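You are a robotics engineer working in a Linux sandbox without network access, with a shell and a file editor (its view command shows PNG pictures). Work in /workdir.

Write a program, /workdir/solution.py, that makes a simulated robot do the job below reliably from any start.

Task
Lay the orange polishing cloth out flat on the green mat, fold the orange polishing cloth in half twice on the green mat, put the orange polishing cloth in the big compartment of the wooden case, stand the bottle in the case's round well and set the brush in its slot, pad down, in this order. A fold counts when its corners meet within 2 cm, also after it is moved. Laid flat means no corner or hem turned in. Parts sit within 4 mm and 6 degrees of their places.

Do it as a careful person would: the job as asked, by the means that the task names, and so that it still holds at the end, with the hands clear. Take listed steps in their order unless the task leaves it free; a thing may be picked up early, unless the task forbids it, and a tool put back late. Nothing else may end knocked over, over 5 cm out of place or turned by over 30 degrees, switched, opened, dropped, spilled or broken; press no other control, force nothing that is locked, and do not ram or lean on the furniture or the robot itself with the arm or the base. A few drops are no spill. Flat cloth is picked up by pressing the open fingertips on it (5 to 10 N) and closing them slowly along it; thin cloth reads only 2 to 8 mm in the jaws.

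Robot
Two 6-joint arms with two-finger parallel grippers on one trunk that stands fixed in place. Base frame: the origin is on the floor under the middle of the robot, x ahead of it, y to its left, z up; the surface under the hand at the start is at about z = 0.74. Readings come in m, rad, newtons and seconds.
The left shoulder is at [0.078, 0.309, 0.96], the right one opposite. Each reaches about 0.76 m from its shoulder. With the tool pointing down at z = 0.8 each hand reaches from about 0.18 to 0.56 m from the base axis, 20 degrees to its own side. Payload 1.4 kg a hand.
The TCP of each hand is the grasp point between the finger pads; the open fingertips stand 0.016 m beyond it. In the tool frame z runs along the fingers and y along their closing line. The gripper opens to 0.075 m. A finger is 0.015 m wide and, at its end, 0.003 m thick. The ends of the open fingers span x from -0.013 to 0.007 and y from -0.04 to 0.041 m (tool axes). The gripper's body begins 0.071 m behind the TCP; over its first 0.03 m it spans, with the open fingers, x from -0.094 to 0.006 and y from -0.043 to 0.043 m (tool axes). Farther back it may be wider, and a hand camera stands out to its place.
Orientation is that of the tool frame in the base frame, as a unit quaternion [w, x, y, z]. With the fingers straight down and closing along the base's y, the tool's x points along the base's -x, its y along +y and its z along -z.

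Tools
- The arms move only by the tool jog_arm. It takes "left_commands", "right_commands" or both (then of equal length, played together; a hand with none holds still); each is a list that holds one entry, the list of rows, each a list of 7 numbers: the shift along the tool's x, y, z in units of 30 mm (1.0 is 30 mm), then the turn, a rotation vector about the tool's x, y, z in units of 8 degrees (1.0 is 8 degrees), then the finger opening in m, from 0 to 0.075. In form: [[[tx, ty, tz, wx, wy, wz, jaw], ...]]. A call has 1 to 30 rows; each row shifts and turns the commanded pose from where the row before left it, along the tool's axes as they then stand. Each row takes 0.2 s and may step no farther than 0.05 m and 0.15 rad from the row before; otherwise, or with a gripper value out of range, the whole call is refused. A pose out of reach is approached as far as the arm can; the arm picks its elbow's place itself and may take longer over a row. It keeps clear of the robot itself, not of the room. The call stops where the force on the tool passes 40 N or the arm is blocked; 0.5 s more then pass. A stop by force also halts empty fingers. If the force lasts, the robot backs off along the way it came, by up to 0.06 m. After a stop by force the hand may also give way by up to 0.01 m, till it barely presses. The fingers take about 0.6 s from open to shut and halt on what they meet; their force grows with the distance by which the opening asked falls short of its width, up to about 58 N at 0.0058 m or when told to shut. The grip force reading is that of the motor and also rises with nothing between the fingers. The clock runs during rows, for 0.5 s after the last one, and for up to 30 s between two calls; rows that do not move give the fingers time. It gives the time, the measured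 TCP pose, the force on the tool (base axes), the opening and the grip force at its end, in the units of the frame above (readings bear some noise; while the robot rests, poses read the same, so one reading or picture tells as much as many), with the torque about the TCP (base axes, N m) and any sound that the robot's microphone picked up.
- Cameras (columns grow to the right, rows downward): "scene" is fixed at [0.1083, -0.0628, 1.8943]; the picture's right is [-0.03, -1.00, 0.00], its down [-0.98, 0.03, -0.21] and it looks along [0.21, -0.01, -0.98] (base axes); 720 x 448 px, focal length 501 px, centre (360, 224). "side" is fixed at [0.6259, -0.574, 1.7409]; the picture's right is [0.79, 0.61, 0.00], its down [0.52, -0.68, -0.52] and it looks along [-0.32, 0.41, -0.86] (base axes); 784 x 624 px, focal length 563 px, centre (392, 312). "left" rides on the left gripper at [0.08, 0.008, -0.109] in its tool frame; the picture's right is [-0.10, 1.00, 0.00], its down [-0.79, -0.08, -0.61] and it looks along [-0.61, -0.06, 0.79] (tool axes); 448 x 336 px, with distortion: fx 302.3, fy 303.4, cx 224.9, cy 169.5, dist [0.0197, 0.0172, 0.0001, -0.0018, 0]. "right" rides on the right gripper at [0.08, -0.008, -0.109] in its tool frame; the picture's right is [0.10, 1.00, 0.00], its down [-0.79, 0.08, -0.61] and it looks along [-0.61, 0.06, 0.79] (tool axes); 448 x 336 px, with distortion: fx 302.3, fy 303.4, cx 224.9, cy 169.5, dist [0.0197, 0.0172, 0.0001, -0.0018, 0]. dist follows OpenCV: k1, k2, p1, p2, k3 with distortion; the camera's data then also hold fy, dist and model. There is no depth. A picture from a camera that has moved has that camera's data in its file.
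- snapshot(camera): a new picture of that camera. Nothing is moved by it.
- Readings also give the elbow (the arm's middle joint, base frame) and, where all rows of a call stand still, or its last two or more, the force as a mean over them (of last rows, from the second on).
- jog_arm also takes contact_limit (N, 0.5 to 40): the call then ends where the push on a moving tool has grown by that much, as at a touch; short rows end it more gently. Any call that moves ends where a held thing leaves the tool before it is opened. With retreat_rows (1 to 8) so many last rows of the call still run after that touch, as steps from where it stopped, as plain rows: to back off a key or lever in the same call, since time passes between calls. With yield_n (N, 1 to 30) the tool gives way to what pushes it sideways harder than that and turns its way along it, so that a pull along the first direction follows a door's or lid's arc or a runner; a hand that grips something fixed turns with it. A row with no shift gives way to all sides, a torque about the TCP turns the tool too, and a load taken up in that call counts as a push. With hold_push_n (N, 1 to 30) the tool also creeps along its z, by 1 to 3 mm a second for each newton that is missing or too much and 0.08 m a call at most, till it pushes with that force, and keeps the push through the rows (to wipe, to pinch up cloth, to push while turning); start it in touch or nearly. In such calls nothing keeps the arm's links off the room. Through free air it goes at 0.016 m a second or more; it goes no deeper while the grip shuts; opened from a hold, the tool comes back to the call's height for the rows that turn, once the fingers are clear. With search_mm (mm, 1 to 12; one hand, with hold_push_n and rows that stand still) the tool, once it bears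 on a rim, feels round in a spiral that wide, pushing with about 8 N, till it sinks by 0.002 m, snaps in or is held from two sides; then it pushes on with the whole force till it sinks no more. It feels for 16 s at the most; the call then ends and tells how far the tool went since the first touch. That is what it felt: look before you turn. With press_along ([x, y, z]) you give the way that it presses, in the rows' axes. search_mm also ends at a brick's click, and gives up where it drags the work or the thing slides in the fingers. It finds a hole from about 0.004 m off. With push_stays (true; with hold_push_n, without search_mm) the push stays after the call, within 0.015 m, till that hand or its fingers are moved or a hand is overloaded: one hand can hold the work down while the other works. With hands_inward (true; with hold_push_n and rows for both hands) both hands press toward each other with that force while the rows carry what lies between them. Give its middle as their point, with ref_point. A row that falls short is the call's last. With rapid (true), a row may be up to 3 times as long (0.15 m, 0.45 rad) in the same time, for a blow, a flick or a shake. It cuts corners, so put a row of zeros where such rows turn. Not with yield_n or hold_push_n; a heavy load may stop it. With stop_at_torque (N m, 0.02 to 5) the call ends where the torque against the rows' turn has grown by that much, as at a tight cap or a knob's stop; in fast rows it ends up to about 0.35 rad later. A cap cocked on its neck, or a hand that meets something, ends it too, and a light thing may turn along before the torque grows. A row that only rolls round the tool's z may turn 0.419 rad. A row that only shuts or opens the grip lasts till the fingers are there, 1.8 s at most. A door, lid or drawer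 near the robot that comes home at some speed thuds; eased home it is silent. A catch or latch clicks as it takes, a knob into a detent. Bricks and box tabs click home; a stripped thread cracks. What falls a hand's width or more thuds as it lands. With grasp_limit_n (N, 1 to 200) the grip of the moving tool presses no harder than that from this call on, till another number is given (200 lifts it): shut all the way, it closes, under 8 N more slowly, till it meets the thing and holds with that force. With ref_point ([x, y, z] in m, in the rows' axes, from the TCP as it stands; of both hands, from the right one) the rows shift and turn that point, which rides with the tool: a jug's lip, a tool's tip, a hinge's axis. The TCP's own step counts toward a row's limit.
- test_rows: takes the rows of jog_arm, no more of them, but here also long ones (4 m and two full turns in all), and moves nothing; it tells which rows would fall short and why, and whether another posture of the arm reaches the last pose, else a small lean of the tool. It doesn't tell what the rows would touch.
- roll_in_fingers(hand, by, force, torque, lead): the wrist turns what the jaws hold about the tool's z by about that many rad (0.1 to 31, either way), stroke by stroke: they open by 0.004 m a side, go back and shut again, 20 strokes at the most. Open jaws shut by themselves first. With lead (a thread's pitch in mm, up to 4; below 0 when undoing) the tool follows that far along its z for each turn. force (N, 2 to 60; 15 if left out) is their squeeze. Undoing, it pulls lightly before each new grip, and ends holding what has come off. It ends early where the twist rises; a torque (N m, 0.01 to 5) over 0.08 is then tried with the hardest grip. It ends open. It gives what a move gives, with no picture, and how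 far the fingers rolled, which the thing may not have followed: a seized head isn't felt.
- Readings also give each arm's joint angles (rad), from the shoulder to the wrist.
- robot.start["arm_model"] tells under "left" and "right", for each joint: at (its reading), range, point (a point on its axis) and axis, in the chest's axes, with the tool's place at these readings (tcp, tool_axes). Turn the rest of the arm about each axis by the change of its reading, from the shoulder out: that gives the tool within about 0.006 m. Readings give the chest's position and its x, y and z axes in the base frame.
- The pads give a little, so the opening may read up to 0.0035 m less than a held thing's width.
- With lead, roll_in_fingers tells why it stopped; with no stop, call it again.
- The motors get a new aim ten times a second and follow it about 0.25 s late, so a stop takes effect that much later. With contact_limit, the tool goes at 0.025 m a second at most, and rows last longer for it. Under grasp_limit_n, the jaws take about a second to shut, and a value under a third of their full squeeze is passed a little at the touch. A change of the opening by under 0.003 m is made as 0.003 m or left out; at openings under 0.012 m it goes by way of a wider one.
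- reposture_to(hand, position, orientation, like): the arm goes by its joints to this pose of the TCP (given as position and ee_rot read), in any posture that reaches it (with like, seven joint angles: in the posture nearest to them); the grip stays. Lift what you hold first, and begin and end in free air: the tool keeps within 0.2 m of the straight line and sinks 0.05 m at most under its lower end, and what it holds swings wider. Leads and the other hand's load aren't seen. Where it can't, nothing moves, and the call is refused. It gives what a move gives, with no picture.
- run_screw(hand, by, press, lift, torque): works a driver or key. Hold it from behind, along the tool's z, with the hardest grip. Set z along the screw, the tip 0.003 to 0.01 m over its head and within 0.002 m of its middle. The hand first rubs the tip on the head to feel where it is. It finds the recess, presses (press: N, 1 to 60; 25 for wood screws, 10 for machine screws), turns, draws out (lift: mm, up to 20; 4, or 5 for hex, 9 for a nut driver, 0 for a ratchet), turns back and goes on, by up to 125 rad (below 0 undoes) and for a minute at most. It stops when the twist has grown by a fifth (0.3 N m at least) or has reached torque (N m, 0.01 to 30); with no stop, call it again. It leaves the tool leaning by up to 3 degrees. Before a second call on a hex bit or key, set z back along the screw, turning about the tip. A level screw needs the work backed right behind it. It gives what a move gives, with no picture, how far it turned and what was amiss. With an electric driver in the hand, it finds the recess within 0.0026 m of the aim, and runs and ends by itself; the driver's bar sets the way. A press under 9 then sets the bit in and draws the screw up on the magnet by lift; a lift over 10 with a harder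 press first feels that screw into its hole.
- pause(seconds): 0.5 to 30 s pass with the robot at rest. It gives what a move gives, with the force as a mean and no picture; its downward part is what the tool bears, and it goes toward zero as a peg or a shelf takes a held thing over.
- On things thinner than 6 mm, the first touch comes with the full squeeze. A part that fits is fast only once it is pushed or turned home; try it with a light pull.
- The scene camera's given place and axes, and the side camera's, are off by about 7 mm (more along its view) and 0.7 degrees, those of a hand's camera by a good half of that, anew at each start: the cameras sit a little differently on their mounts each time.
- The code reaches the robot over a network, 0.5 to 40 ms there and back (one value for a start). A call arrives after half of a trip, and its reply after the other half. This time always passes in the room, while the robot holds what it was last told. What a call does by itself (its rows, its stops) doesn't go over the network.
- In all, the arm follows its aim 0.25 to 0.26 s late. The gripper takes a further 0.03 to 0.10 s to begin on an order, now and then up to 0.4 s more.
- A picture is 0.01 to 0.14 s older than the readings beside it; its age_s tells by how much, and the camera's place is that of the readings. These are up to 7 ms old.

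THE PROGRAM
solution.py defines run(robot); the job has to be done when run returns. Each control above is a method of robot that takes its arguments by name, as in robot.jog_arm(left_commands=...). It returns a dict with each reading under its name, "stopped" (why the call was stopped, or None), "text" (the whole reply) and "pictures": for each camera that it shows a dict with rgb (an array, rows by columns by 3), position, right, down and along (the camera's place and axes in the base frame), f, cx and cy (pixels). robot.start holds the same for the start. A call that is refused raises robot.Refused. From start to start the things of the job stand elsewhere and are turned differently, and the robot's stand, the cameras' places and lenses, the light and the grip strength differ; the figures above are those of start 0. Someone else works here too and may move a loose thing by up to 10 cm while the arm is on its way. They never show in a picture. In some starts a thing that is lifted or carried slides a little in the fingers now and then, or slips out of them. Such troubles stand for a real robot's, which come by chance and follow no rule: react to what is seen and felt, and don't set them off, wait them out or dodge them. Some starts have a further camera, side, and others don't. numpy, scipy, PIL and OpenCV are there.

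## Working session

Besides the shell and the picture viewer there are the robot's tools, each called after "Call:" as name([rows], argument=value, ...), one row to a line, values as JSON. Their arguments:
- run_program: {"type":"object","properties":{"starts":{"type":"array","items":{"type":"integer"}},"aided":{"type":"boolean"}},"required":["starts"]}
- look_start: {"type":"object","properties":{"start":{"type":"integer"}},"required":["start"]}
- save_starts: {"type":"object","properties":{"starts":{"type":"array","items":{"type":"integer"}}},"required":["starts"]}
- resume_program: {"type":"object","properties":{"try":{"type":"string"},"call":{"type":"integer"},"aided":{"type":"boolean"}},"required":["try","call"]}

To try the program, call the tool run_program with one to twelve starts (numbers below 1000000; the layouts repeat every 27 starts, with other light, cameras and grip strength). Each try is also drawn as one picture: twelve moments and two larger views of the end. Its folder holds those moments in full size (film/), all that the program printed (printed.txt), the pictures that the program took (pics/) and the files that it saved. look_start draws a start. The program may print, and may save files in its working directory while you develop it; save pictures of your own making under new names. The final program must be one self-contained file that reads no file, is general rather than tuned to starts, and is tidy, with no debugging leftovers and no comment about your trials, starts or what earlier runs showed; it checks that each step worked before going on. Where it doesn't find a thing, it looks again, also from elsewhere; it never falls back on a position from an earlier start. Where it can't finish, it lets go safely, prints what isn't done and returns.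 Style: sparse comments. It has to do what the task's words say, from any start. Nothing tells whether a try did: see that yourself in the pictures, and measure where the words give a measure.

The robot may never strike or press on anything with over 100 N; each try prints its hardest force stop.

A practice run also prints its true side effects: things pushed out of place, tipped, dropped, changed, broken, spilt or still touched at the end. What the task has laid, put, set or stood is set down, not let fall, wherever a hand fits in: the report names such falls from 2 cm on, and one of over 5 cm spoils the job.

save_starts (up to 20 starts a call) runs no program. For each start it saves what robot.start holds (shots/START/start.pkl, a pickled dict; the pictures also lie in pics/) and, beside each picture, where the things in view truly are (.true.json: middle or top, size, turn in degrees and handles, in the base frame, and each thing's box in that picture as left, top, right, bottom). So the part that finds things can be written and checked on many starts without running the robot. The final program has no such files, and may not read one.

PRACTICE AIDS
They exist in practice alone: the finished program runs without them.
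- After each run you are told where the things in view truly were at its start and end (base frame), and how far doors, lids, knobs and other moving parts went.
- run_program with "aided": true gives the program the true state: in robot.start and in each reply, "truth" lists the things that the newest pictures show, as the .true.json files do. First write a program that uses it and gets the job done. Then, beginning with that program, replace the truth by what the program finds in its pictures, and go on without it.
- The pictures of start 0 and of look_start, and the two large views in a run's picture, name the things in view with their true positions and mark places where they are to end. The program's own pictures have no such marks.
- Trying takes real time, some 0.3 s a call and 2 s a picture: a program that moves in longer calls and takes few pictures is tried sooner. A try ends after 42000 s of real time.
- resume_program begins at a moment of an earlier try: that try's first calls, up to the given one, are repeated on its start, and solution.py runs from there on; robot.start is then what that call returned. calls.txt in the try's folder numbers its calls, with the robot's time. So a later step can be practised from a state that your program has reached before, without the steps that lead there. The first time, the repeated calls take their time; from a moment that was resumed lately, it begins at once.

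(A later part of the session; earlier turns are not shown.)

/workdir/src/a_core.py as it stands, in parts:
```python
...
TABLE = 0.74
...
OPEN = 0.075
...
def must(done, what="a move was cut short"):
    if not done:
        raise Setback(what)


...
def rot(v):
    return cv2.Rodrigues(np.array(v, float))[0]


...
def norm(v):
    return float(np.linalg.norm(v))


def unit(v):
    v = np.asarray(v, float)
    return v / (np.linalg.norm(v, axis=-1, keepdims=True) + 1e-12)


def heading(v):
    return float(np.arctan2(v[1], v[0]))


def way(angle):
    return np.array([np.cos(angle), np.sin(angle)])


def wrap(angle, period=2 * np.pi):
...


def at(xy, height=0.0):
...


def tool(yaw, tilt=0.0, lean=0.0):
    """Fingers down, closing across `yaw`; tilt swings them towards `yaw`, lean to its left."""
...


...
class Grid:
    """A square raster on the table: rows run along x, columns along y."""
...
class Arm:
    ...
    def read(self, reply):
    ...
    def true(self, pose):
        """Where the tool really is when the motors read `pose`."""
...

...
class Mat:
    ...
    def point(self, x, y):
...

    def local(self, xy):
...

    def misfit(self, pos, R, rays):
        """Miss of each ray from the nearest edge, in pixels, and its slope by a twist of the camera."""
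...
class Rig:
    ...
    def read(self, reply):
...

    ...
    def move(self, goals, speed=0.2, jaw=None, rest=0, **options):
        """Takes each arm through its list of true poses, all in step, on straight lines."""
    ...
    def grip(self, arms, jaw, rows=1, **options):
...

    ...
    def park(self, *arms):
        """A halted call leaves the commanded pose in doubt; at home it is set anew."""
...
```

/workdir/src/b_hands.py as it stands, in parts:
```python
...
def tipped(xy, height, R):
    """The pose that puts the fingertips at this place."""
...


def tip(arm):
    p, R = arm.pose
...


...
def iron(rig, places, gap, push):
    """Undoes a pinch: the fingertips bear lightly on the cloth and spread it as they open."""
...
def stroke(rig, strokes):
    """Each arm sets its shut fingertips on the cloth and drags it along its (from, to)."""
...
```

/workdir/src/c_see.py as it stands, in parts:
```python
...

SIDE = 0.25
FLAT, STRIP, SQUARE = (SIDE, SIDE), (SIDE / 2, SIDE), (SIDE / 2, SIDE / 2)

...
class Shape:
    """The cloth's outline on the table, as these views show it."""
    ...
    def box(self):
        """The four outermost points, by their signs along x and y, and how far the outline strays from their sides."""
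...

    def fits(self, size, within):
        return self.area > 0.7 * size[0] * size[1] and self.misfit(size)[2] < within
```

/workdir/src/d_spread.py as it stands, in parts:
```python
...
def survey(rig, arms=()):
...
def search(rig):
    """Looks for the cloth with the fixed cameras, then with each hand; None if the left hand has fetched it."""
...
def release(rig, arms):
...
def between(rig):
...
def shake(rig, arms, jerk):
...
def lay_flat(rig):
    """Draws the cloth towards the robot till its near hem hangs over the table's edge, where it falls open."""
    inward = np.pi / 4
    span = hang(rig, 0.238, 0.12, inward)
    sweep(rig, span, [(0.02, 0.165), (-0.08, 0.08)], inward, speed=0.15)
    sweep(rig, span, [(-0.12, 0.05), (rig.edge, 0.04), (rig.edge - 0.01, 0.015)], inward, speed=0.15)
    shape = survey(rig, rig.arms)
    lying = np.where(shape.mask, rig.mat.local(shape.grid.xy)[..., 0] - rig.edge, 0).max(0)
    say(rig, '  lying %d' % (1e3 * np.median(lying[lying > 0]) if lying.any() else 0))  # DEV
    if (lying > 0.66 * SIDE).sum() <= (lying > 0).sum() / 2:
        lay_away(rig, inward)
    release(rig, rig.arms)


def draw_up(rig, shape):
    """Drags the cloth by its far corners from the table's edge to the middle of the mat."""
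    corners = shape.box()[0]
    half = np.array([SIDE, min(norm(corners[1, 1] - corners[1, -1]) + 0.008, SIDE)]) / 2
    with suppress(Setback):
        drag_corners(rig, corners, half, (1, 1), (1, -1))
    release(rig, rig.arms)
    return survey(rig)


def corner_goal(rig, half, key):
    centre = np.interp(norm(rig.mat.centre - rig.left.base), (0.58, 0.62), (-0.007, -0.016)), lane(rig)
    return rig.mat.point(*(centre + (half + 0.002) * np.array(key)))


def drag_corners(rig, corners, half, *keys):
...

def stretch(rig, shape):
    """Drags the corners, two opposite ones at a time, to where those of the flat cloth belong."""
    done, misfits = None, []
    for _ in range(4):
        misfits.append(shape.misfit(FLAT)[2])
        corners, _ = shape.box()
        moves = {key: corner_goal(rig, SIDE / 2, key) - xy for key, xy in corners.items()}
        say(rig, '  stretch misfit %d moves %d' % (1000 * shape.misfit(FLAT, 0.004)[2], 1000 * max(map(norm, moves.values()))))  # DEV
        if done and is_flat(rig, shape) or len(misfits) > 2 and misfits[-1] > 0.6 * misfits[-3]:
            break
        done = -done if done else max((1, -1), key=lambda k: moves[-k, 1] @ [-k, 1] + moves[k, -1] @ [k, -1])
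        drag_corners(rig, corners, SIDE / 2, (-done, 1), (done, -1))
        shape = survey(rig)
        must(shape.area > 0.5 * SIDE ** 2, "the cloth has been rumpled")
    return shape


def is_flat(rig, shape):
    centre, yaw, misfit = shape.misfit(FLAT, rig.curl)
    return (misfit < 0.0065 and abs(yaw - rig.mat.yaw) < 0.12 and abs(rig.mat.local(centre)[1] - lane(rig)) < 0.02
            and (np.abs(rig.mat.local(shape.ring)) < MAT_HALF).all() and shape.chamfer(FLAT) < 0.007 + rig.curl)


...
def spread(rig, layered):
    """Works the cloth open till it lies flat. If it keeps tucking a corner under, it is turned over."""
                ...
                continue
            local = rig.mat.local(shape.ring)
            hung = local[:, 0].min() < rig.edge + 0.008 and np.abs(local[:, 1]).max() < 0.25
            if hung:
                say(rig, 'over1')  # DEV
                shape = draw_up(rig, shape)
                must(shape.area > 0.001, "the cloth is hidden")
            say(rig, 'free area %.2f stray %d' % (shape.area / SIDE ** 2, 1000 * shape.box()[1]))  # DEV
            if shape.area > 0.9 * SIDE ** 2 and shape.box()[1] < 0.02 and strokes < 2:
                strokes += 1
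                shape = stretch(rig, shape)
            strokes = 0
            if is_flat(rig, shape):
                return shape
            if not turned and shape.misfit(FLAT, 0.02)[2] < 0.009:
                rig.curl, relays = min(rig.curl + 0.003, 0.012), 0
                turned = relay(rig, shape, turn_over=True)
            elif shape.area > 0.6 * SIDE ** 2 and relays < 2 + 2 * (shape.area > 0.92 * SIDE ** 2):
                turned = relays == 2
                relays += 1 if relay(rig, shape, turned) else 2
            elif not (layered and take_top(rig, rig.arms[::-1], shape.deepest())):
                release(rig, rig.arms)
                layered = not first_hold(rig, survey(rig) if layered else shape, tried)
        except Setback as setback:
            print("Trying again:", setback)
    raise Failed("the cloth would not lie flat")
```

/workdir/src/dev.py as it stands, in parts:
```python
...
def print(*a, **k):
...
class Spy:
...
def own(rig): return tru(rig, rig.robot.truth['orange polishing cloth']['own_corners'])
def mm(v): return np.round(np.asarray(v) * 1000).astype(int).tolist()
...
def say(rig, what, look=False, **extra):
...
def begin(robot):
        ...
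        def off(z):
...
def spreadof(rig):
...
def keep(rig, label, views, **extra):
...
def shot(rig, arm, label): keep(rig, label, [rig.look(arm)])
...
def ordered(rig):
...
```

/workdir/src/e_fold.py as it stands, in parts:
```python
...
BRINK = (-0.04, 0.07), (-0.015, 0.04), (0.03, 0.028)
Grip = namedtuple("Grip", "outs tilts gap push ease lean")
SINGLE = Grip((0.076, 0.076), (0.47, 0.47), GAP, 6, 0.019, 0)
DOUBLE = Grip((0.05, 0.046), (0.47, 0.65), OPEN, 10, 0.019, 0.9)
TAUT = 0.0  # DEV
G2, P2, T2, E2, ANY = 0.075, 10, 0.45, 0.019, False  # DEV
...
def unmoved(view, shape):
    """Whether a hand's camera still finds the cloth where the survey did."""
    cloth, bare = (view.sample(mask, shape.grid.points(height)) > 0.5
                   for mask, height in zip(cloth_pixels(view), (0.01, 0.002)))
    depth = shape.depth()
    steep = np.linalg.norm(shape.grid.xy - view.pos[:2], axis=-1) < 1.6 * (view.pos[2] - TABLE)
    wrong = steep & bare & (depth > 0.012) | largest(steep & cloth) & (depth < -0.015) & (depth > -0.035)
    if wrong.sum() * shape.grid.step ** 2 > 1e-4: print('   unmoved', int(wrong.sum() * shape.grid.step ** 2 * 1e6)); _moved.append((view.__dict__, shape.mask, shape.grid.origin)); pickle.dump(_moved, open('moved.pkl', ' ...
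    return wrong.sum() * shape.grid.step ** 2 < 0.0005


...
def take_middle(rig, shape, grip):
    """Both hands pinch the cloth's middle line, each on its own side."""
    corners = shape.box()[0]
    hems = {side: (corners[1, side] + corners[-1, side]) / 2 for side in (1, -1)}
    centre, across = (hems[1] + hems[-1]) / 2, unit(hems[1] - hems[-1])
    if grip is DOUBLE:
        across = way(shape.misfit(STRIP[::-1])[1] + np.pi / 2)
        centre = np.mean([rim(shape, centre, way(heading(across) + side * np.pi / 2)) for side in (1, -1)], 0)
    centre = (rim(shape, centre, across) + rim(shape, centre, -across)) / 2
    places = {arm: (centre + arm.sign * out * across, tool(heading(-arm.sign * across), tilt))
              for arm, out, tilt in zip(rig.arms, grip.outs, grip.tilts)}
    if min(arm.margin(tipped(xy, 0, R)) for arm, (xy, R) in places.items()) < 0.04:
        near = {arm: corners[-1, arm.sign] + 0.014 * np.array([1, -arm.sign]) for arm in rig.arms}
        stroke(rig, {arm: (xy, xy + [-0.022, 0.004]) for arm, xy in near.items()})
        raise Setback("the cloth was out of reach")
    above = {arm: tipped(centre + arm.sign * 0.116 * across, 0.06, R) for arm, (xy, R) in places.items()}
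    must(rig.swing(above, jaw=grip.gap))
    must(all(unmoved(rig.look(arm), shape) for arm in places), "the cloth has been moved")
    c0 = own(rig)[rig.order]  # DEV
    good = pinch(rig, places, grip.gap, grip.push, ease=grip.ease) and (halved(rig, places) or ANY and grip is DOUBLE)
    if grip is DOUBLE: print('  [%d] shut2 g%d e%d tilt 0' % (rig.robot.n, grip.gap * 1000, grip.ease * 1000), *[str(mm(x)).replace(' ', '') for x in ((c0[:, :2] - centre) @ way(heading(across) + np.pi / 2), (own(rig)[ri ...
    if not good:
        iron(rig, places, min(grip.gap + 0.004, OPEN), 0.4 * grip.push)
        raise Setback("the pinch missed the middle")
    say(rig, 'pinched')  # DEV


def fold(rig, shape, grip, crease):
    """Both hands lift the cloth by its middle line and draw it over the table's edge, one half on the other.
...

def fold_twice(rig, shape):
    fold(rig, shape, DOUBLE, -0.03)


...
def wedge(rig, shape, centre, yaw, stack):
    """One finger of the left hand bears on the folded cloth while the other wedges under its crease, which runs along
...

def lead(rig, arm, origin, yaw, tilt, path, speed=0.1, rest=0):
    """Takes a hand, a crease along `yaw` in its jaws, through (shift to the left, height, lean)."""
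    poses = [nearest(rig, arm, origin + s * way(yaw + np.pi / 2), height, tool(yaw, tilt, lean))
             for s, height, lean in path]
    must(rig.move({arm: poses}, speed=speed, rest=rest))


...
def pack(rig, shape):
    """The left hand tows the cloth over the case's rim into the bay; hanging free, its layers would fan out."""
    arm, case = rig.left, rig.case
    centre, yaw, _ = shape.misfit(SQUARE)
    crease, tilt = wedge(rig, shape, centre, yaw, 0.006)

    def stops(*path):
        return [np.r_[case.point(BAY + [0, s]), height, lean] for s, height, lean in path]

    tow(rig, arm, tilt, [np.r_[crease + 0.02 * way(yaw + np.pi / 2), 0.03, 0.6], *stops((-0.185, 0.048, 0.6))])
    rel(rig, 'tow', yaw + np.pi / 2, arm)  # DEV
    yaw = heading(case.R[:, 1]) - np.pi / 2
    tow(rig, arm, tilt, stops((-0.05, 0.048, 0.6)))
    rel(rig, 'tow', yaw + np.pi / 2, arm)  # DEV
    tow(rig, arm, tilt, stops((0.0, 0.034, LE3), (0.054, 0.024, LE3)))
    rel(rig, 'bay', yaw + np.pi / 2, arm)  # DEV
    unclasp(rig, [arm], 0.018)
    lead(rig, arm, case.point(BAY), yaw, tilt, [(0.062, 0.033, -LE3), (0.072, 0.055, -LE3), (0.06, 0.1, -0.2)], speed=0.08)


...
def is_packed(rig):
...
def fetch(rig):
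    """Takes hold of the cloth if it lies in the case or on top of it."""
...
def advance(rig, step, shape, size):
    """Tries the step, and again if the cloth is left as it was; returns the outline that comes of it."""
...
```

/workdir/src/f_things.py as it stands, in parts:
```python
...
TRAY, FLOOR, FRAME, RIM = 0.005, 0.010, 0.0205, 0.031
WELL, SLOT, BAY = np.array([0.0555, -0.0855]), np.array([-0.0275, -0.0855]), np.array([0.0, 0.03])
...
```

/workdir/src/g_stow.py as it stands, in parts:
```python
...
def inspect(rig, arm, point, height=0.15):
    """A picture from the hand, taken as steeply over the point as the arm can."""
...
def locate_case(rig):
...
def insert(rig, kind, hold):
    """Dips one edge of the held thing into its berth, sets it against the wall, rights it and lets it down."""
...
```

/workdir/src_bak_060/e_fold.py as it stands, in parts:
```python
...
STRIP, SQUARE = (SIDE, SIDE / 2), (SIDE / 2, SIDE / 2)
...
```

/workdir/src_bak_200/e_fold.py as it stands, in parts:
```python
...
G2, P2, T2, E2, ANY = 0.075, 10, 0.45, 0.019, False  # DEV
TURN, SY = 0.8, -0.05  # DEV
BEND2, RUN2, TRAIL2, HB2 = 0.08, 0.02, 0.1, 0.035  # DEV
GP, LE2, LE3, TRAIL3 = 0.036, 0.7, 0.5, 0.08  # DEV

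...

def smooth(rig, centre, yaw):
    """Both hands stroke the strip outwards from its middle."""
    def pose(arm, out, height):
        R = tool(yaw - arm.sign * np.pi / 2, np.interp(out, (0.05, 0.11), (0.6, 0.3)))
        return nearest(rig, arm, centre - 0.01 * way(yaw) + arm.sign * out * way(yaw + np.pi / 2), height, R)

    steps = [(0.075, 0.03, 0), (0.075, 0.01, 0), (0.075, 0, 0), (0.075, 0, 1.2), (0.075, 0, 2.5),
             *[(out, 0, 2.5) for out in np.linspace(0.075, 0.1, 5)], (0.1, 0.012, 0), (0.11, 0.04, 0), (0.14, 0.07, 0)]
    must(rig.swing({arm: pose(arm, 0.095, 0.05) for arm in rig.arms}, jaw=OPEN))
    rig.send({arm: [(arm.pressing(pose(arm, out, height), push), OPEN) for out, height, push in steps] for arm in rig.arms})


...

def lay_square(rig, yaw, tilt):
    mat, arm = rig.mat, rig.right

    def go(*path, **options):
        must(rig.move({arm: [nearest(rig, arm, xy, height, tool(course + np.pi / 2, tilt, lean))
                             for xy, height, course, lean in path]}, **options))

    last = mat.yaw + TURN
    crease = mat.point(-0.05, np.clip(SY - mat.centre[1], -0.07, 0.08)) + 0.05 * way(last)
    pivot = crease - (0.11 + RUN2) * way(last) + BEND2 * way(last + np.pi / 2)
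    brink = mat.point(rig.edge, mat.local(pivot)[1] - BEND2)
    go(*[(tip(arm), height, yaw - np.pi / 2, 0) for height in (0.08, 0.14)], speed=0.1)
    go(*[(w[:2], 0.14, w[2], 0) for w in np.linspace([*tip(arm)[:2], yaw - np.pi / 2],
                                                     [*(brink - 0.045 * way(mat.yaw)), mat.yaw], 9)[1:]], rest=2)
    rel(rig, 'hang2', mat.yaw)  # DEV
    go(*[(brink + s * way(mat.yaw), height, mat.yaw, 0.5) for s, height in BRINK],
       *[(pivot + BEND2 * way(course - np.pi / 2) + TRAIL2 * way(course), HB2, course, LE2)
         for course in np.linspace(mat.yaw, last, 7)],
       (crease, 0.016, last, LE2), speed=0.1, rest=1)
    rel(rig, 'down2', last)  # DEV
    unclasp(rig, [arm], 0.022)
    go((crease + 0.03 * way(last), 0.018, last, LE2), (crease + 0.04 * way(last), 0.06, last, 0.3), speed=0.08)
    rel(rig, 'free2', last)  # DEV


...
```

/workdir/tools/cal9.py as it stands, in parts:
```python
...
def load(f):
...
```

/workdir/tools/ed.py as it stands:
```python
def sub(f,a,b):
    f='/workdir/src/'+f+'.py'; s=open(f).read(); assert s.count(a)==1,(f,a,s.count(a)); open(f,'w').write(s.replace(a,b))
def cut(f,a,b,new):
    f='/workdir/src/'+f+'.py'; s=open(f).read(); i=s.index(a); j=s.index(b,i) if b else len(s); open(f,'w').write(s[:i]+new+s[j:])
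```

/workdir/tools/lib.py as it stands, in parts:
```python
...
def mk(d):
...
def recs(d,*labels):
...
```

```bash
cd /workdir; cut -c1-130 runs/202_start12/log.txt; G=1 python3 tools/fp.py f,sq,pk,survey,bay 5 320 202_start12:160:999
```

```text
[151 228s] strip open 0.50 top 14 [[-117,-124,1],[-121,-116,1],[-116,135,11],[-115,128,1]] w [249, 249]
  [157] turned 255/255 [[-6,-1,10],[240,-4,0],[249,-2,0]] b [-139, -51, 1]
[162 246s] turn_strip [68, 68, 69] open 0.48 top 13 [[110,-53,1],[101,-55,1],[-145,-52,11],[-139,-51,1]] w [249, 246]
   spread 255/255 extents [128, 255] yaw 0.09
  [171] tent l [94, 91] true [102] [98] w 24
  [172] tent r [98, 101] true [87, 86, -87, -102] [-19, -16, -10, -5] w 27
  [172] shut2 g75 e0 tilt 0 [122,128,-118,-127] [-35,-40,32,26] [0,-2,9,12] w 2427
[172 259s] pinched open 0.37 top 60 [[84,-41,1],[69,-46,1],[-105,-54,11],[-104,-51,1]] w [24, 27]
  [175] hang2  34/41 [[-5,-11,1],[20,9,-4],[19,13,-22]] b [-253, -50, 50]
  [177] down2  27/30 [[-4,-6,10],[-2,9,-1],[-19,17,-1]] b [-114, -54, 2]
  [180] free2  25/27 [[-4,-4,10],[0,9,0],[-17,17,0]] b [-116, -53, 1]
   leans 0.9 0.8 0.6 0.6 0.6 0.6 0.5 0.4 0.3 0.2 0.2
[186 279s] fold_twice [112, 121, 24] open 0.26 top 28 [[-133,-36,1],[-116,-44,1],[-120,-57,11],[-116,-53,1]] w [249, 246]
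   spread 25/27 extents [140, 134] yaw -0.10
   unmoved 643
  setback turn_square the cloth has been moved
[193 289s] turn_square [112, 120, 24] open 0.26 top 28 [[-133,-36,1],[-116,-44,1],[-120,-57,11],[-116,-53,1]] w [249, 249]
   spread 25/27 extents [140, 133] yaw -0.10
  [202] wedged 0.00 w2 24/24 [[-1,5,9],[8,2,-1],[15,19,-1]] b [-115, -58, 2]
  setback pack the left hand did not get under all layers
[209 313s] pack [109, 121, 21] open 0.26 top 25 [[-132,-43,1],[-116,-52,1],[-119,-61,11],[-115,-60,2]] w [246, 249]
   spread 24/24 extents [137, 133] yaw -0.08
[211 314s] PACKED False 24/24 open 0.26 top 25 [[-132,-43,1],[-116,-52,1],[-119,-61,11],[-115,-60,2]] w [750, 249]
```

View /workdir/view/t.png

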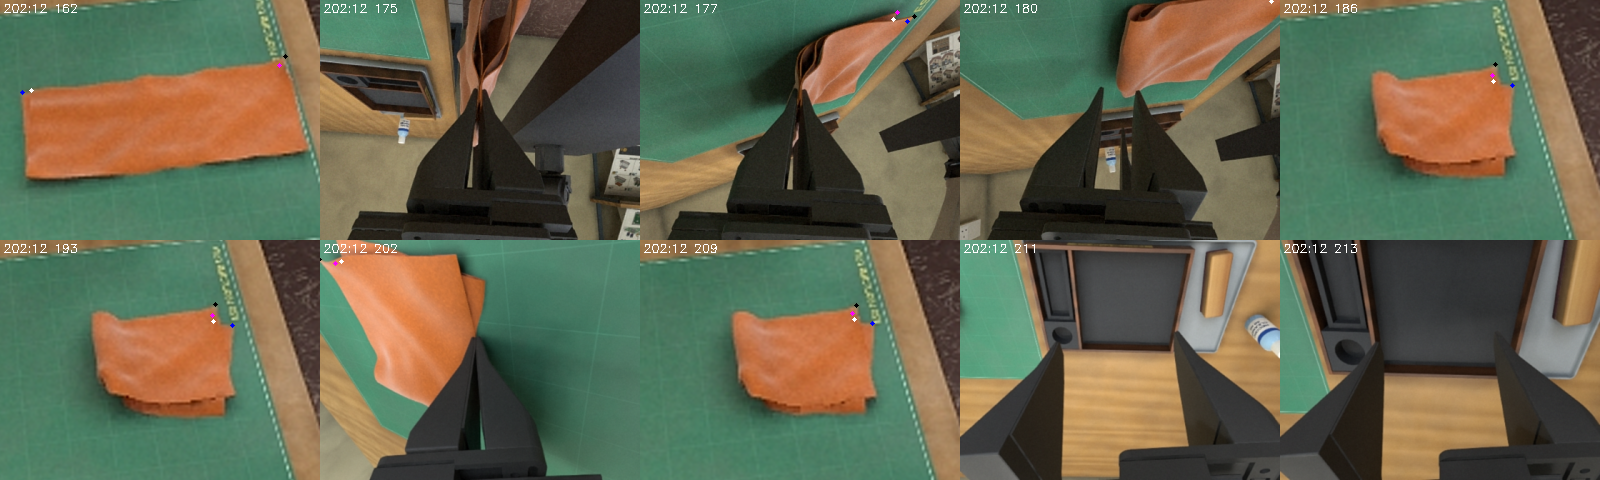

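```bash
cd /workdir && python3 - <<'EOF'
import glob,re,json,numpy as np
S=[];D=[]
for f in glob.glob('runs/1[4-9]*_start*/log.txt'):
    for l in open(f):
        m=re.search(r'top -?\d+ (\[\[.*\]\]) w',l)
        if m:
            c=np.array(json.loads(m.group(1)),float); N=np.linalg.norm
            S+= [N(c[k]-c[k-1]) for k in range(4)]; D.append([N(c[0]-c[2]),N(c[1]-c[3])])
print(np.sort(S)[::-1][[0,3,10,30,100,300]],np.sort(D,0)[::-1][[0,3,10,30,100]].T)
t=json.load(open(glob.glob('shots/0/pics/*scene.true.json')[0])); print([x for x in (t if isinstance(t,list) else t.values()) if 'cloth' in str(x)][:1])
EOF
cat > src/exp91.py <<'EOF'
def meas(rig, what, cam='side'):
    shot(rig, cam if cam in rig.fixed else 'scene', 'f'); q = own(rig)[rig.order]; u = unit((q[0] + q[1] - q[2] - q[3])[:2])
    print('M %-8s sides' % what, [mm(norm(q[k] - q[k - 1])) for k in range(4)], 'diag', mm(norm(q[0] - q[2])), mm(norm(q[1] - q[3])), 'off', mm([(q[1] - q[0])[:2] @ u, (q[2] - q[3])[:2] @ u]), 'x', mm(q[:, 0] - q[0, 0]), 'z', mm(q[:, 2] - TABLE))
def pull(rig, k, more):
    shape = survey(rig); corners = shape.box()[0]
    stroke(rig, {arm: (corners[key] - 0.014 * np.array(key), corners[key] + (more - 0.014) * np.array(key)) for arm, key in zip(rig.arms, ((-k, 1), (k, -1)))})
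    meas(rig, 'pull%d' % k)
def main(robot):
    global LIMIT
    LIMIT = 900
    rig = begin(robot); shape = survey(rig); ordered(rig); meas(rig, 'flat'); mat = rig.mat
    k = -1 if rig.order[0] % 2 else 1
    pull(rig, k, 0.012); pull(rig, k, 0.02)
    g = SINGLE._replace(outs=(0.108, 0.108), tilts=(0.4, 0.4))
    take_middle(rig, survey(rig), g); meas(rig, 'pinched')
    gap, (x, y) = between(rig), mat.local((tip(rig.left) + tip(rig.right)) / 2)
    def go(path, more=0, tilt=0.4, **o):
        rig.move({arm: [tipped(mat.point(x, y + arm.sign * (gap + more) / 2), h, tool(mat.yaw - arm.sign * np.pi / 2, tilt)) for x, h in path] for arm in rig.arms}, **o)
    go([(x - 0.01, 0.06), (x - 0.06, 0.14)], speed=0.1); go([(rig.edge - 0.045, 0.14)], rest=2); meas(rig, 'hang')
    rig.robot.pause(seconds=6); meas(rig, 'waited')
    shake(rig, rig.arms, (0, 0, 0.08)); meas(rig, 'shaken')
    go([(rig.edge - 0.045, 0.14)], 0.012, rest=3); meas(rig, 'taut')
    crease = -0.01
    go([*[(rig.edge + s, h) for s, h in BRINK]], 0.012, speed=0.12); meas(rig, 'brink')
    go([(crease - 0.015, 0.02), (crease, 0.008)], 0.012, speed=0.12, rest=1); meas(rig, 'down')
    rig.left.holding = rig.right.holding = 0.0
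    go([(crease + 0.012, 0.008)], speed=0.06, jaw=0.02, rest=2)
    go([(crease + 0.045, 0.01), (crease + 0.055, 0.05)], speed=0.06, jaw=OPEN)
    release(rig, rig.arms); meas(rig, 'strip'); say(rig, 'strip')
EOF
python3 tools/build.py $(cat tools/ALL) exp91 @198_start27:128
```

```text
[259.26434387 258.66000851 258.14337102 258.00775182 257.07975416
 256.09568524] [[369.02709928 367.83963897 364.88354307 364.2101042  363.56429968]
 [362.10771878 360.77278168 359.97361014 359.21024484 356.56135517]]
[[{'name': 'orange polishing cloth', 'centre': [0.447, -0.444, 0.756], 'corners': [[0.484, -0.562, 0.755], [0.53, -0.51, 0.741], [0.454, -0.349, 0.745], [0.411, -0.342, 0.741]], 'top_z': 0.791, 'own_corners': [[0.411, -0.342, 0.741], [0.452, -0.416, 0.741], [0.53, -0.51, 0.741], [0.487, -0.414, 0.741]], 'lies_open': 0.26, 'box': [469, 155, 559, 209]}, {'name': 'green mat', 'top': [0.475, -0.155, 0.74], 'size': [0.36, 0.3], 'yaw': -90.0}, {'name': 'big compartment of the wooden case', 'top': [0.435, 0.198, 0.75], 'size': [0.166, 0.166], 'yaw': -90.0}, {'name': 'cleaner bottle', 'centre': [0.5, 0.435, 0.789], 'size': [0.034, 0.034, 0.098], 'yaw': -43.0, 'tilt': 0, 'foot_top_z': [0.74, 0.838], 'box': [122, 163, 151, 188]}, {'name': 'record brush', 'centre': [0.399, 0.332, 0.76], 'size': [0.03, 0.096, 0.03], 'yaw': -81.0, 'tilt': 0, 'foot_top_z': [0.745, 0.775], 'box': [173, 196, 194, 240]}, {'name': 'cleaning job tray', 'centre': [0.435, 0.21, 0.747], 'size': [0.335, 0.195, 0.014], 'yaw': -90.0, 'tilt': 0, 'foot_top_z': [0.74, 0.754], 'box': [164, 160, 309, 246]}, {'name': 'wooden case', 'centre': [0.435, 0.168, 0.758], 'size': [0.236, 0.176, 0.026], 'yaw': -90.0, 'tilt': 0, 'foot_top_z': [0.745, 0.771], 'box': [201, 162, 306, 240]}]]
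```

Call:
resume_program(try="198_start27", call=128, aided=true)

```text
start 27: the program ran to its end; ended at 280 s after 55 calls; force stops 0; side effects: none; picture: runs/203_start27/film.png
truly, at the start (base frame, m): orange polishing cloth middle [0.447, -0.444, 0.756], its own corners [[0.411, -0.342, 0.741], [0.452, -0.416, 0.741], [0.53, -0.51, 0.741], [0.487, -0.414, 0.741]], 26% lying open; green mat top [0.475, -0.155, 0.74], turned -90.0 degrees; big compartment of the wooden case top [0.435, 0.198, 0.75], turned -90.0 degrees; cleaner bottle middle [0.5, 0.435, 0.789], turned -43.0 degrees; record brush middle [0.399, 0.332, 0.76], turned -81.0 degrees; cleaning job tray middle [0.435, 0.21, 0.747], turned -90.0 degrees; wooden case middle [0.435, 0.168, 0.758], turned -90.0 degrees
truly, at the end (base frame, m): orange polishing cloth middle [0.414, -0.114, 0.743], its own corners [[0.355, 0.01, 0.749], [0.353, -0.244, 0.748], [0.357, -0.239, 0.741], [0.362, 0.016, 0.741]], 48% lying open; green mat top [0.475, -0.155, 0.74], turned -90.0 degrees; big compartment of the wooden case top [0.435, 0.198, 0.75], turned -90.0 degrees; cleaner bottle middle [0.5, 0.435, 0.789], turned -43.0 degrees; record brush middle [0.399, 0.332, 0.76], turned -81.0 degrees; cleaning job tray middle [0.435, 0.21, 0.747], turned -90.0 degrees; wooden case middle [0.435, 0.168, 0.758], turned -90.0 degrees; channel one fader middle [0.434, -0.797, 0.789], slid to 0.0 (shut 0.0, open 0.07)
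truly, parts that move: channel one fader slides from 0 (shut) to 70 (open) mm: 0 at the start, 0 to 0 on the way, 0 at the end; channel two fader slides from 0 (shut) to 70 (open) mm: 8 at the start, 8 to 8 on the way, 8 at the end; channel three fader slides from 0 (shut) to 70 (open) mm: 4 at the start, 4 to 4 on the way, 4 at the end; channel four fader slides from 0 (shut) to 70 (open) mm: 0 at the start, 0 to 0 on the way, 0 at the end
```

```bash
cd /workdir; cut -c1-150 runs/203_start27/log.txt; S=0.42 G=1 python3 tools/fp.py f 4 400 203_start27
```

```text
M flat     sides [248, 252, 251, 254] diag 352 359 off [6, 3] x [0, -252, -257, -3] z [10, 10, 5, 8]
M pull-1   sides [252, 254, 253, 253] diag 360 356 off [-3, -4] x [0, -254, -263, -10] z [10, 9, 6, 8]
M pull-1   sides [249, 248, 247, 245] diag 364 334 off [-23, -20] x [0, -248, -267, -22] z [5, 9, 5, 8]
  [162] tent l [106, 104] true [103, -103] [-21, -12] w 19
  [163] tent r [107, 107] true [104, -103] [-24, -13] w 19
[163 252s] pinched open 0.81 top 40 [[-92,171,8],[-114,-81,7],[93,-87,7],[114,164,5]] w [19, 19]
M pinched  sides [252, 206, 253, 207] diag 335 317 off [-11, -12] x [0, -206, -228, -21] z [5, 8, 7, 7]
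M hang     sides [239, 30, 251, 16] diag 251 241 off [1, -11] x [0, -30, -22, -10] z [29, 26, 30, 29]
M waited   sides [238, 31, 252, 18] diag 251 241 off [2, -12] x [0, -31, -20, -6] z [29, 26, 30, 30]
M shaken   sides [238, 31, 252, 18] diag 250 242 off [3, -11] x [0, -31, -21, -7] z [30, 27, 30, 30]
M taut     sides [242, 30, 254, 19] diag 255 243 off [0, -12] x [0, -30, -21, -6] z [29, 26, 29, 29]
M brink    sides [246, 30, 253, 16] diag 256 245 off [-2, -9] x [0, -29, -20, -7] z [-61, -67, -68, -65]
M down     sides [256, 12, 254, 9] diag 260 250 off [-6, -4] x [0, -7, -9, -5] z [1, 9, 8, 1]
M strip    sides [255, 12, 254, 9] diag 260 249 off [-6, -5] x [0, -7, -9, -5] z [1, 9, 8, 1]
[183 280s] strip open 0.48 top 14 [[-120,165,9],[-122,-89,8],[-118,-84,1],[-113,171,1]] w [251, 251]
```

View /workdir/view/t.png

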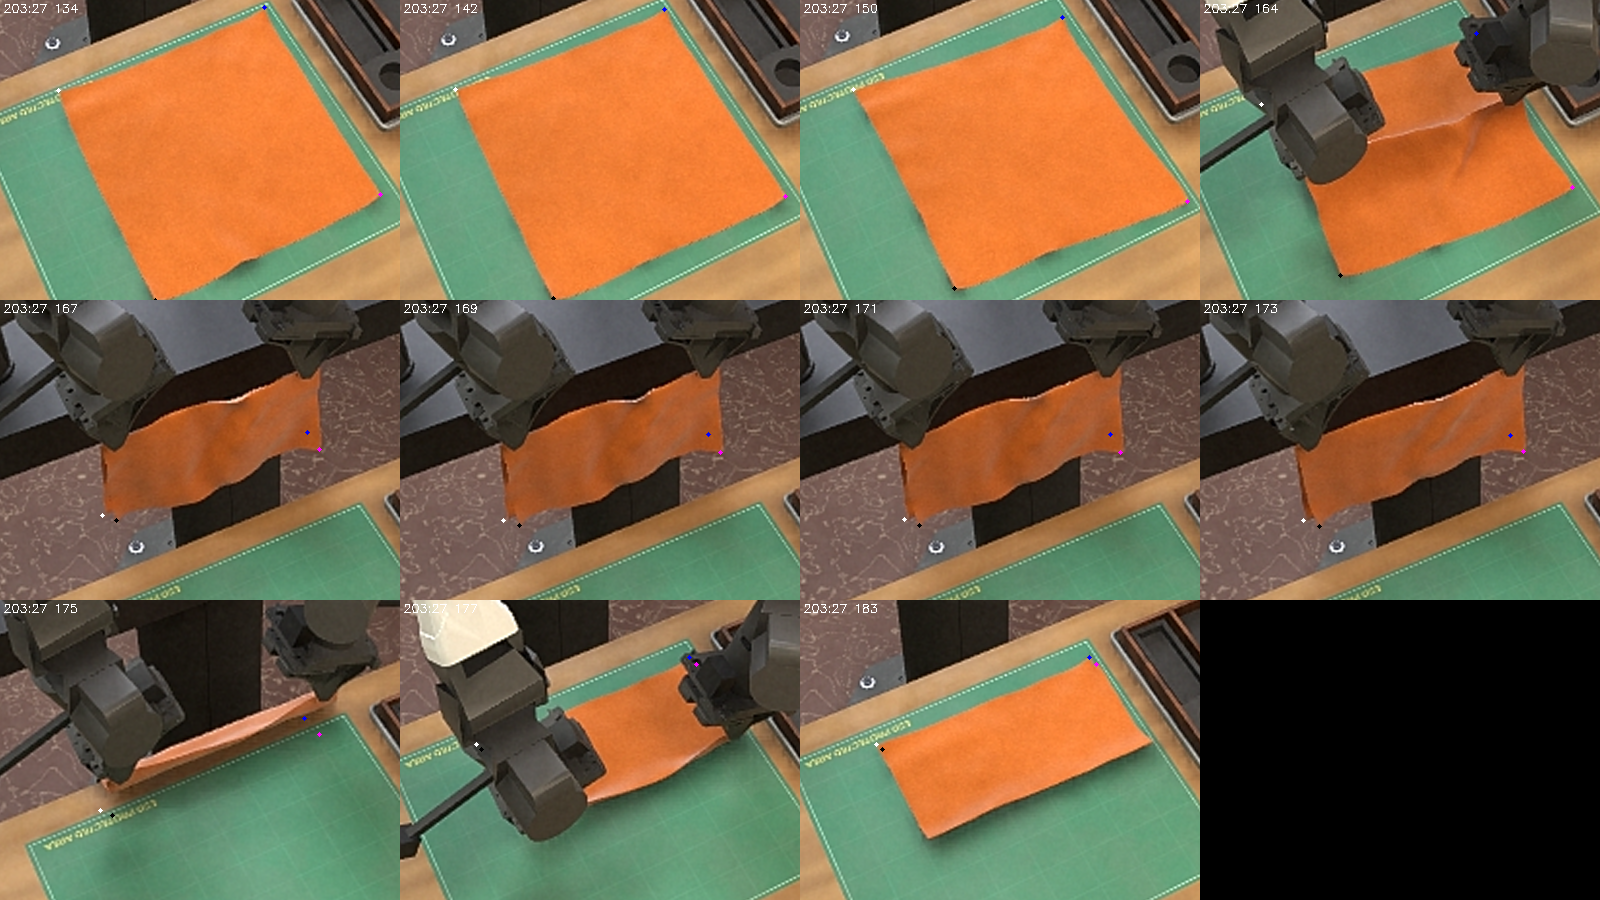

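```bash
cd /workdir && python3 - <<'EOF'
exec(open('tools/ed.py').read())
sub('c_see','''    def fits(self''','''    def skew(self):
        """By how much the far hem of the flat cloth is shifted to the left of the near one."""
        centre, yaw, _ = self.misfit(FLAT)
        x, y = ((self.grid.xy[self.mask] - centre) @ rot([0, 0, yaw])[:2, :2]).T
        return SIDE * np.corrcoef(x, y)[0, 1]

    def fits(self''')
EOF
cat tools/lib.py | head -30; cat > tools/t22.py <<'EOF'
import sys; sys.path.insert(0,'/workdir/tools')
from lib import *
for d in sorted(sum([glob.glob('/workdir/runs/'+a) for a in sys.argv[1:]],[])):
    o=[]
    for r in recs(d,'survey'):
        t=r['truth'].get('orange polishing cloth')
        if not t or t['lies_open']<0.93 or any(x is not None for x in r['tips']): continue
        s=Shape([mk(v) for v in r['views']],Grid(r['mat'][0],0.25,0.0015))
        c=r['own'][:,:2]-r['own'][:,:2].mean(0); k=[int(np.argmax(c@k)) for k in ((1,1),(-1,1),(-1,-1),(1,-1))]; q=c[k]
        sg=-1 if k[0]%2 else 1
        o.append('%d:%+.0f/%+.0f'%(r['n'],sg*1e3*s.skew(),sg*1e3*(norm(q[0]-q[2])-norm(q[1]-q[3]))/1.414))
    if o: print(d.split('/')[-1],len(r['views']),*o)
EOF
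python3 tools/t22.py '189_*' '195_*' '196_*' '198_*' '203_*'
```

```text
import pickle,glob
_s=''.join(open('/workdir/src/%s.py'%p).read() for p in 'a_core b_hands c_see d_spread e_fold f_things g_stow'.split())
exec(_s)
def mk(d):
    v=View.__new__(View); v.__dict__.update(d); return v
def recs(d,*labels):
    for f in sorted(glob.glob(d+'/d[0-9]*.pkl')):
        r=pickle.load(open(f,'rb'))
        if r['label'] in labels: r['run']=d.rstrip('/').split('/')[-1].replace('_start',':'); yield r
def sheet(ims,cols,name='t'):
    ims=list(ims)
    while len(ims)%cols: ims.append(ims[0]*0)
    cv2.imwrite('/workdir/view/%s.png'%name,np.vstack([np.hstack(ims[i:i+cols]) for i in range(0,len(ims),cols)]))
def mm(v): return np.round(np.asarray(v)*1000).astype(int).tolist()
189_start2 2 348:-2/+17
189_start27 2 228:+17/+43 282:+5/+9 289:+3/+9
189_start43 2 110:+25/+26 139:+11/+10 146:+7/+5 153:+8/+8 199:+4/+4 206:+3/+4
189_start47 2 111:+9/+18 118:+5/+14 125:+8/+17 185:+2/+11 192:+2/+10
195_start10 2 129:+7/+6 136:+6/+5
195_start12 2 129:+7/+11 136:+3/+8
195_start2 2 129:+5/+7 136:+1/+3
195_start27 2 128:+11/+28 135:+1/+16 142:+3/+18 216:+3/+6 223:+1/+3
195_start28 2 129:+8/+9 136:+7/+8
195_start30 2 160:+7/+7 167:+5/+6
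195_start34 2 129:+8/+31 136:-8/+10 143:-4/+13
195_start35 2 129:+4/+6 136:+4/+7
195_start47 2 260:+4/+16 267:+2/+12
195_start9 2 130:+11/+16 167:+11/+15 174:+7/+11 181:+9/+13 218:+8/+11 225:+5/+7 235:+5/+8 242:+5/+6 249:+10/+13 286:+10/+13 293:+5/+6 300:+10/+12
196_start12 2 118:+7/+11 125:+6/+10
196_start27 2 118:+13/+14 125:+9/+9
196_start28 2 118:+10/+10 125:+10/+9
196_start40 2 116:+9/+10 123:+3/+1 130:+5/+3 182:+10/+4
198_start14 2 122:+2/+14 129:-1/+10 136:+4/+14 190:+2/+1
198_start27 2 121:+6/+6 128:+5/+4
198_start28 2 121:+10/+12 128:+7/+10
203_start27 2 133:+5/+4 136:+5/+4 144:-4/-3
```

```bash
cd /workdir && python3 - <<'EOF'
exec(open('tools/ed.py').read())
sub('c_see','SIDE = 0.25\n','SIDE = 0.254\n')
sub('d_spread','0.66 * SIDE','0.65 * SIDE')
sub('d_spread','(half + 0.002) * np.array(key)','half * np.array(key)')
sub('d_spread','+ 0.008, SIDE)]) / 2','+ 0.012, SIDE)]) / 2')
sub('d_spread','shape.area > 0.9 * SIDE','shape.area > 0.87 * SIDE')
sub('d_spread','shape.area > 0.92 * SIDE','shape.area > 0.89 * SIDE')
sub('d_spread','shape.area > 0.6 * SIDE','shape.area > 0.58 * SIDE')
cut('d_spread','def stretch','def is_flat','''def stretch(rig, shape):
    """Drags the corners, two opposite ones at a time, to where those of the flat cloth belong. Wrinkles that would
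    skew the folds make one diagonal short; that one is pulled farther."""
    short, extra, last, misfits = 1 if shape.skew() > 0 else -1, 0.004, None, []
    for _ in range(5):
        misfits.append(shape.misfit(FLAT)[2])
        skew = short * shape.skew()
        say(rig, '  stretch misfit %d skew %d' % (1000 * shape.misfit(FLAT, 0.004)[2], 1000 * skew))  # DEV
        stuck = len(misfits) > 2 and misfits[-1] > max(0.6 * misfits[-3], 0.007 + rig.curl)
        if stuck or last and is_flat(rig, shape) and -0.009 < skew < 0.001:
            break
        extra += 0.004 * (skew > 0.001)
        last = short if skew > 0.001 or last != short and skew > -0.009 else -short
        drag_corners(rig, shape.box()[0], SIDE / 2 + extra * (last == short), (-last, 1), (last, -1))
        shape = survey(rig)
        must(shape.area > 0.5 * SIDE ** 2, "the cloth has been rumpled")
    return shape


''')
sub('e_fold','** 2 < 0.0005','** 2 < 0.001')
sub('e_fold','SINGLE = Grip((0.076, 0.076), (0.47, 0.47)','SINGLE = Grip((0.1, 0.1), (0.45, 0.45)')
sub('e_fold','TAUT = 0.0  # DEV','TAUT = 0.006  # DEV')
sub('e_fold','centre + arm.sign * 0.116 * across','centre + arm.sign * max(0.116, grip.outs[0] + 0.03) * across')
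sub('e_fold','''    if not good:
        iron(rig, places, min(''','''    if grip is DOUBLE and ANY: d = np.abs((own(rig)[rig.order] - c0)[:, :2] @ way(heading(across) + np.pi / 2)); good = good and d[1] + d[2] - d[0] - d[3] < 0.02; rig.wider = 0.012 * (not good)  # DEV
    if not good:
        iron(rig, places, min(''')
EOF
python3 - <<'EOF'
s=open('/workdir/src_bak_200/e_fold.py').read()
a=s[s.index('def smooth'):s.index('def lead')]+s[s.index('def lay_square'):s.index('def tow')]
open('/workdir/src/x_single.py','w').write('TURN, SY = 0.8, -0.05\nBEND2, RUN2, TRAIL2, HB2 = 0.08, 0.02, 0.1, 0.035\n'+a.replace('def fold_twice','def fold_single'))
EOF
python3 - <<'EOF'
import os; os.chdir('/workdir')
exec(open('tools/ed.py').read())
sub('e_fold','''    crease, tilt = wedge(rig, shape''','''    yaw = PY + wrap(yaw - PY, np.pi / 2)  # DEV
    crease, tilt = wedge(rig, shape''')
sub('e_fold','TAUT = 0.006  # DEV','TAUT, PY = 0.006, 0  # DEV')
EOF
cat > src/exp89.py <<'EOF'
def closeup(rig, arm, xy, floor, label):
    keep(rig, label, [inspect(rig, arm, at(xy, floor), 0.16)]); rig.park(arm)
def main(robot):
    global LIMIT, G2, ANY, DOUBLE, PY
    LIMIT, ANY = 800, True
    rig = begin(robot); locate_case(rig)
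    V = [(1, 0.064, 0), (2, 0.062, 0.9), (2, 0.062, 0), (2, 0.05, 0)]
    k = int(rig.mat.centre.sum() * 1e5)
    for attempt in range(20):
        try:
            shape = spread(rig, attempt > 0); say(rig, 'flat')
            LIMIT += 150
            try:
                shape = advance(rig, fold_once, shape, FLAT)
                must(shape.fits(STRIP, 0.015), 'askew1')
                k += 1; hands, G2, lean = V[k % len(V)]; print('VAR', hands, G2, lean)
                if hands == 1:
                    shape = advance(rig, fold_single, shape, STRIP); PY = TURN - np.pi / 2
                else:
                    DOUBLE = DOUBLE._replace(gap=G2, lean=lean); PY = rig.wider = 0
                    shape = advance(rig, turn_strip, shape, STRIP)
                    must(shape.fits(STRIP[::-1], 0.02), 'askewT')
                    def fold_twice(rig, shape):
                        global DOUBLE
                        DOUBLE = DOUBLE._replace(gap=min(OPEN, DOUBLE.gap + rig.wider)); fold(rig, shape, DOUBLE, -0.03)
                    shape = advance(rig, fold_twice, shape, STRIP[::-1])
                must(int(spreadof(rig).split('/')[0]) < 30, 'bad')
                if hands == 2: shape = advance(rig, turn_square, shape, SQUARE)
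                rig.right.jaw = OPEN; closeup(rig, rig.right, shape.centre, 0, 'sq')
                locate_case(rig)
                advance(rig, pack, shape, SQUARE)
                say(rig, 'PACKED %s %s' % (is_packed(rig), spreadof(rig)))
                closeup(rig, rig.left, rig.case.point(BAY), FLOOR, 'pk')
            finally: LIMIT -= 150
        except Setback as s: print('  again', s)
        if not any(arm.holding for arm in rig.arms): fetch(rig)
EOF
cat > tools/f4.py <<'EOF'
import sys,re,glob
for d in sorted(glob.glob('/workdir/runs/'+sys.argv[1])):
    o=[]; sk=[]
    for l in open(d+'/log.txt'):
        l=l.strip()
        if 'free area' in l: sk=[]
        if 'stretch misfit' in l: sk.append(l.split('skew ')[1].split()[0])
        for pat,f in ((r'\[(\d+) (\d+)s\] flat','\n  flat@{0},{1}s sk'+','.join(sk)),(r'.*free1 +\S+ \[\[(-?\d+),(-?\d+),-?\d+\],\[(-?\d+),(-?\d+),-?\d+\],\[(-?\d+),(-?\d+)',None),(r'VAR (\d) 0.0(\d+) (\S+)','V{0}/{1}/{2}'),
            (r'.*shut2 (g\d+) \S+ tilt \S+ \S+ (\S+ \S+) w (\d+)','{0} {1} w{2}'),(r'.*free2 +(\S+) (\S+)','SQ {0} {1}'),(r'.*wedged \S+ (w\d+) +(\d+)','{0}:{1}'),(r'bay (\S+) (\d+) (\[.*?\]) (.*)','BAY {0} m{1}'),
            (r'setback (\S+) (.{,22})','!{0} {1}'),(r'EXC \S+ (.{,50})','EXC {0}'),(r'! stopped (\d+) row \d+ (.{,50})','STOP{0} {1}'),(r'again (.{,20})','AGAIN({0})')):
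            m=re.match(pat,l)
            if m and f is None: g=list(map(int,m.groups())); o.append('off(%d,%d)(%d,%d)'%(g[0],g[1],g[2]-g[4],g[3]-g[5]))
            elif m and 'dev limit' not in l and 'left the tool' not in l: o.append(f.format(*m.groups()).replace(', ',','))
    print(d.split('/')[-1],*o)
EOF
python3 tools/build.py $(cat tools/ALL) x_single exp89
```

```text
(no output)
```

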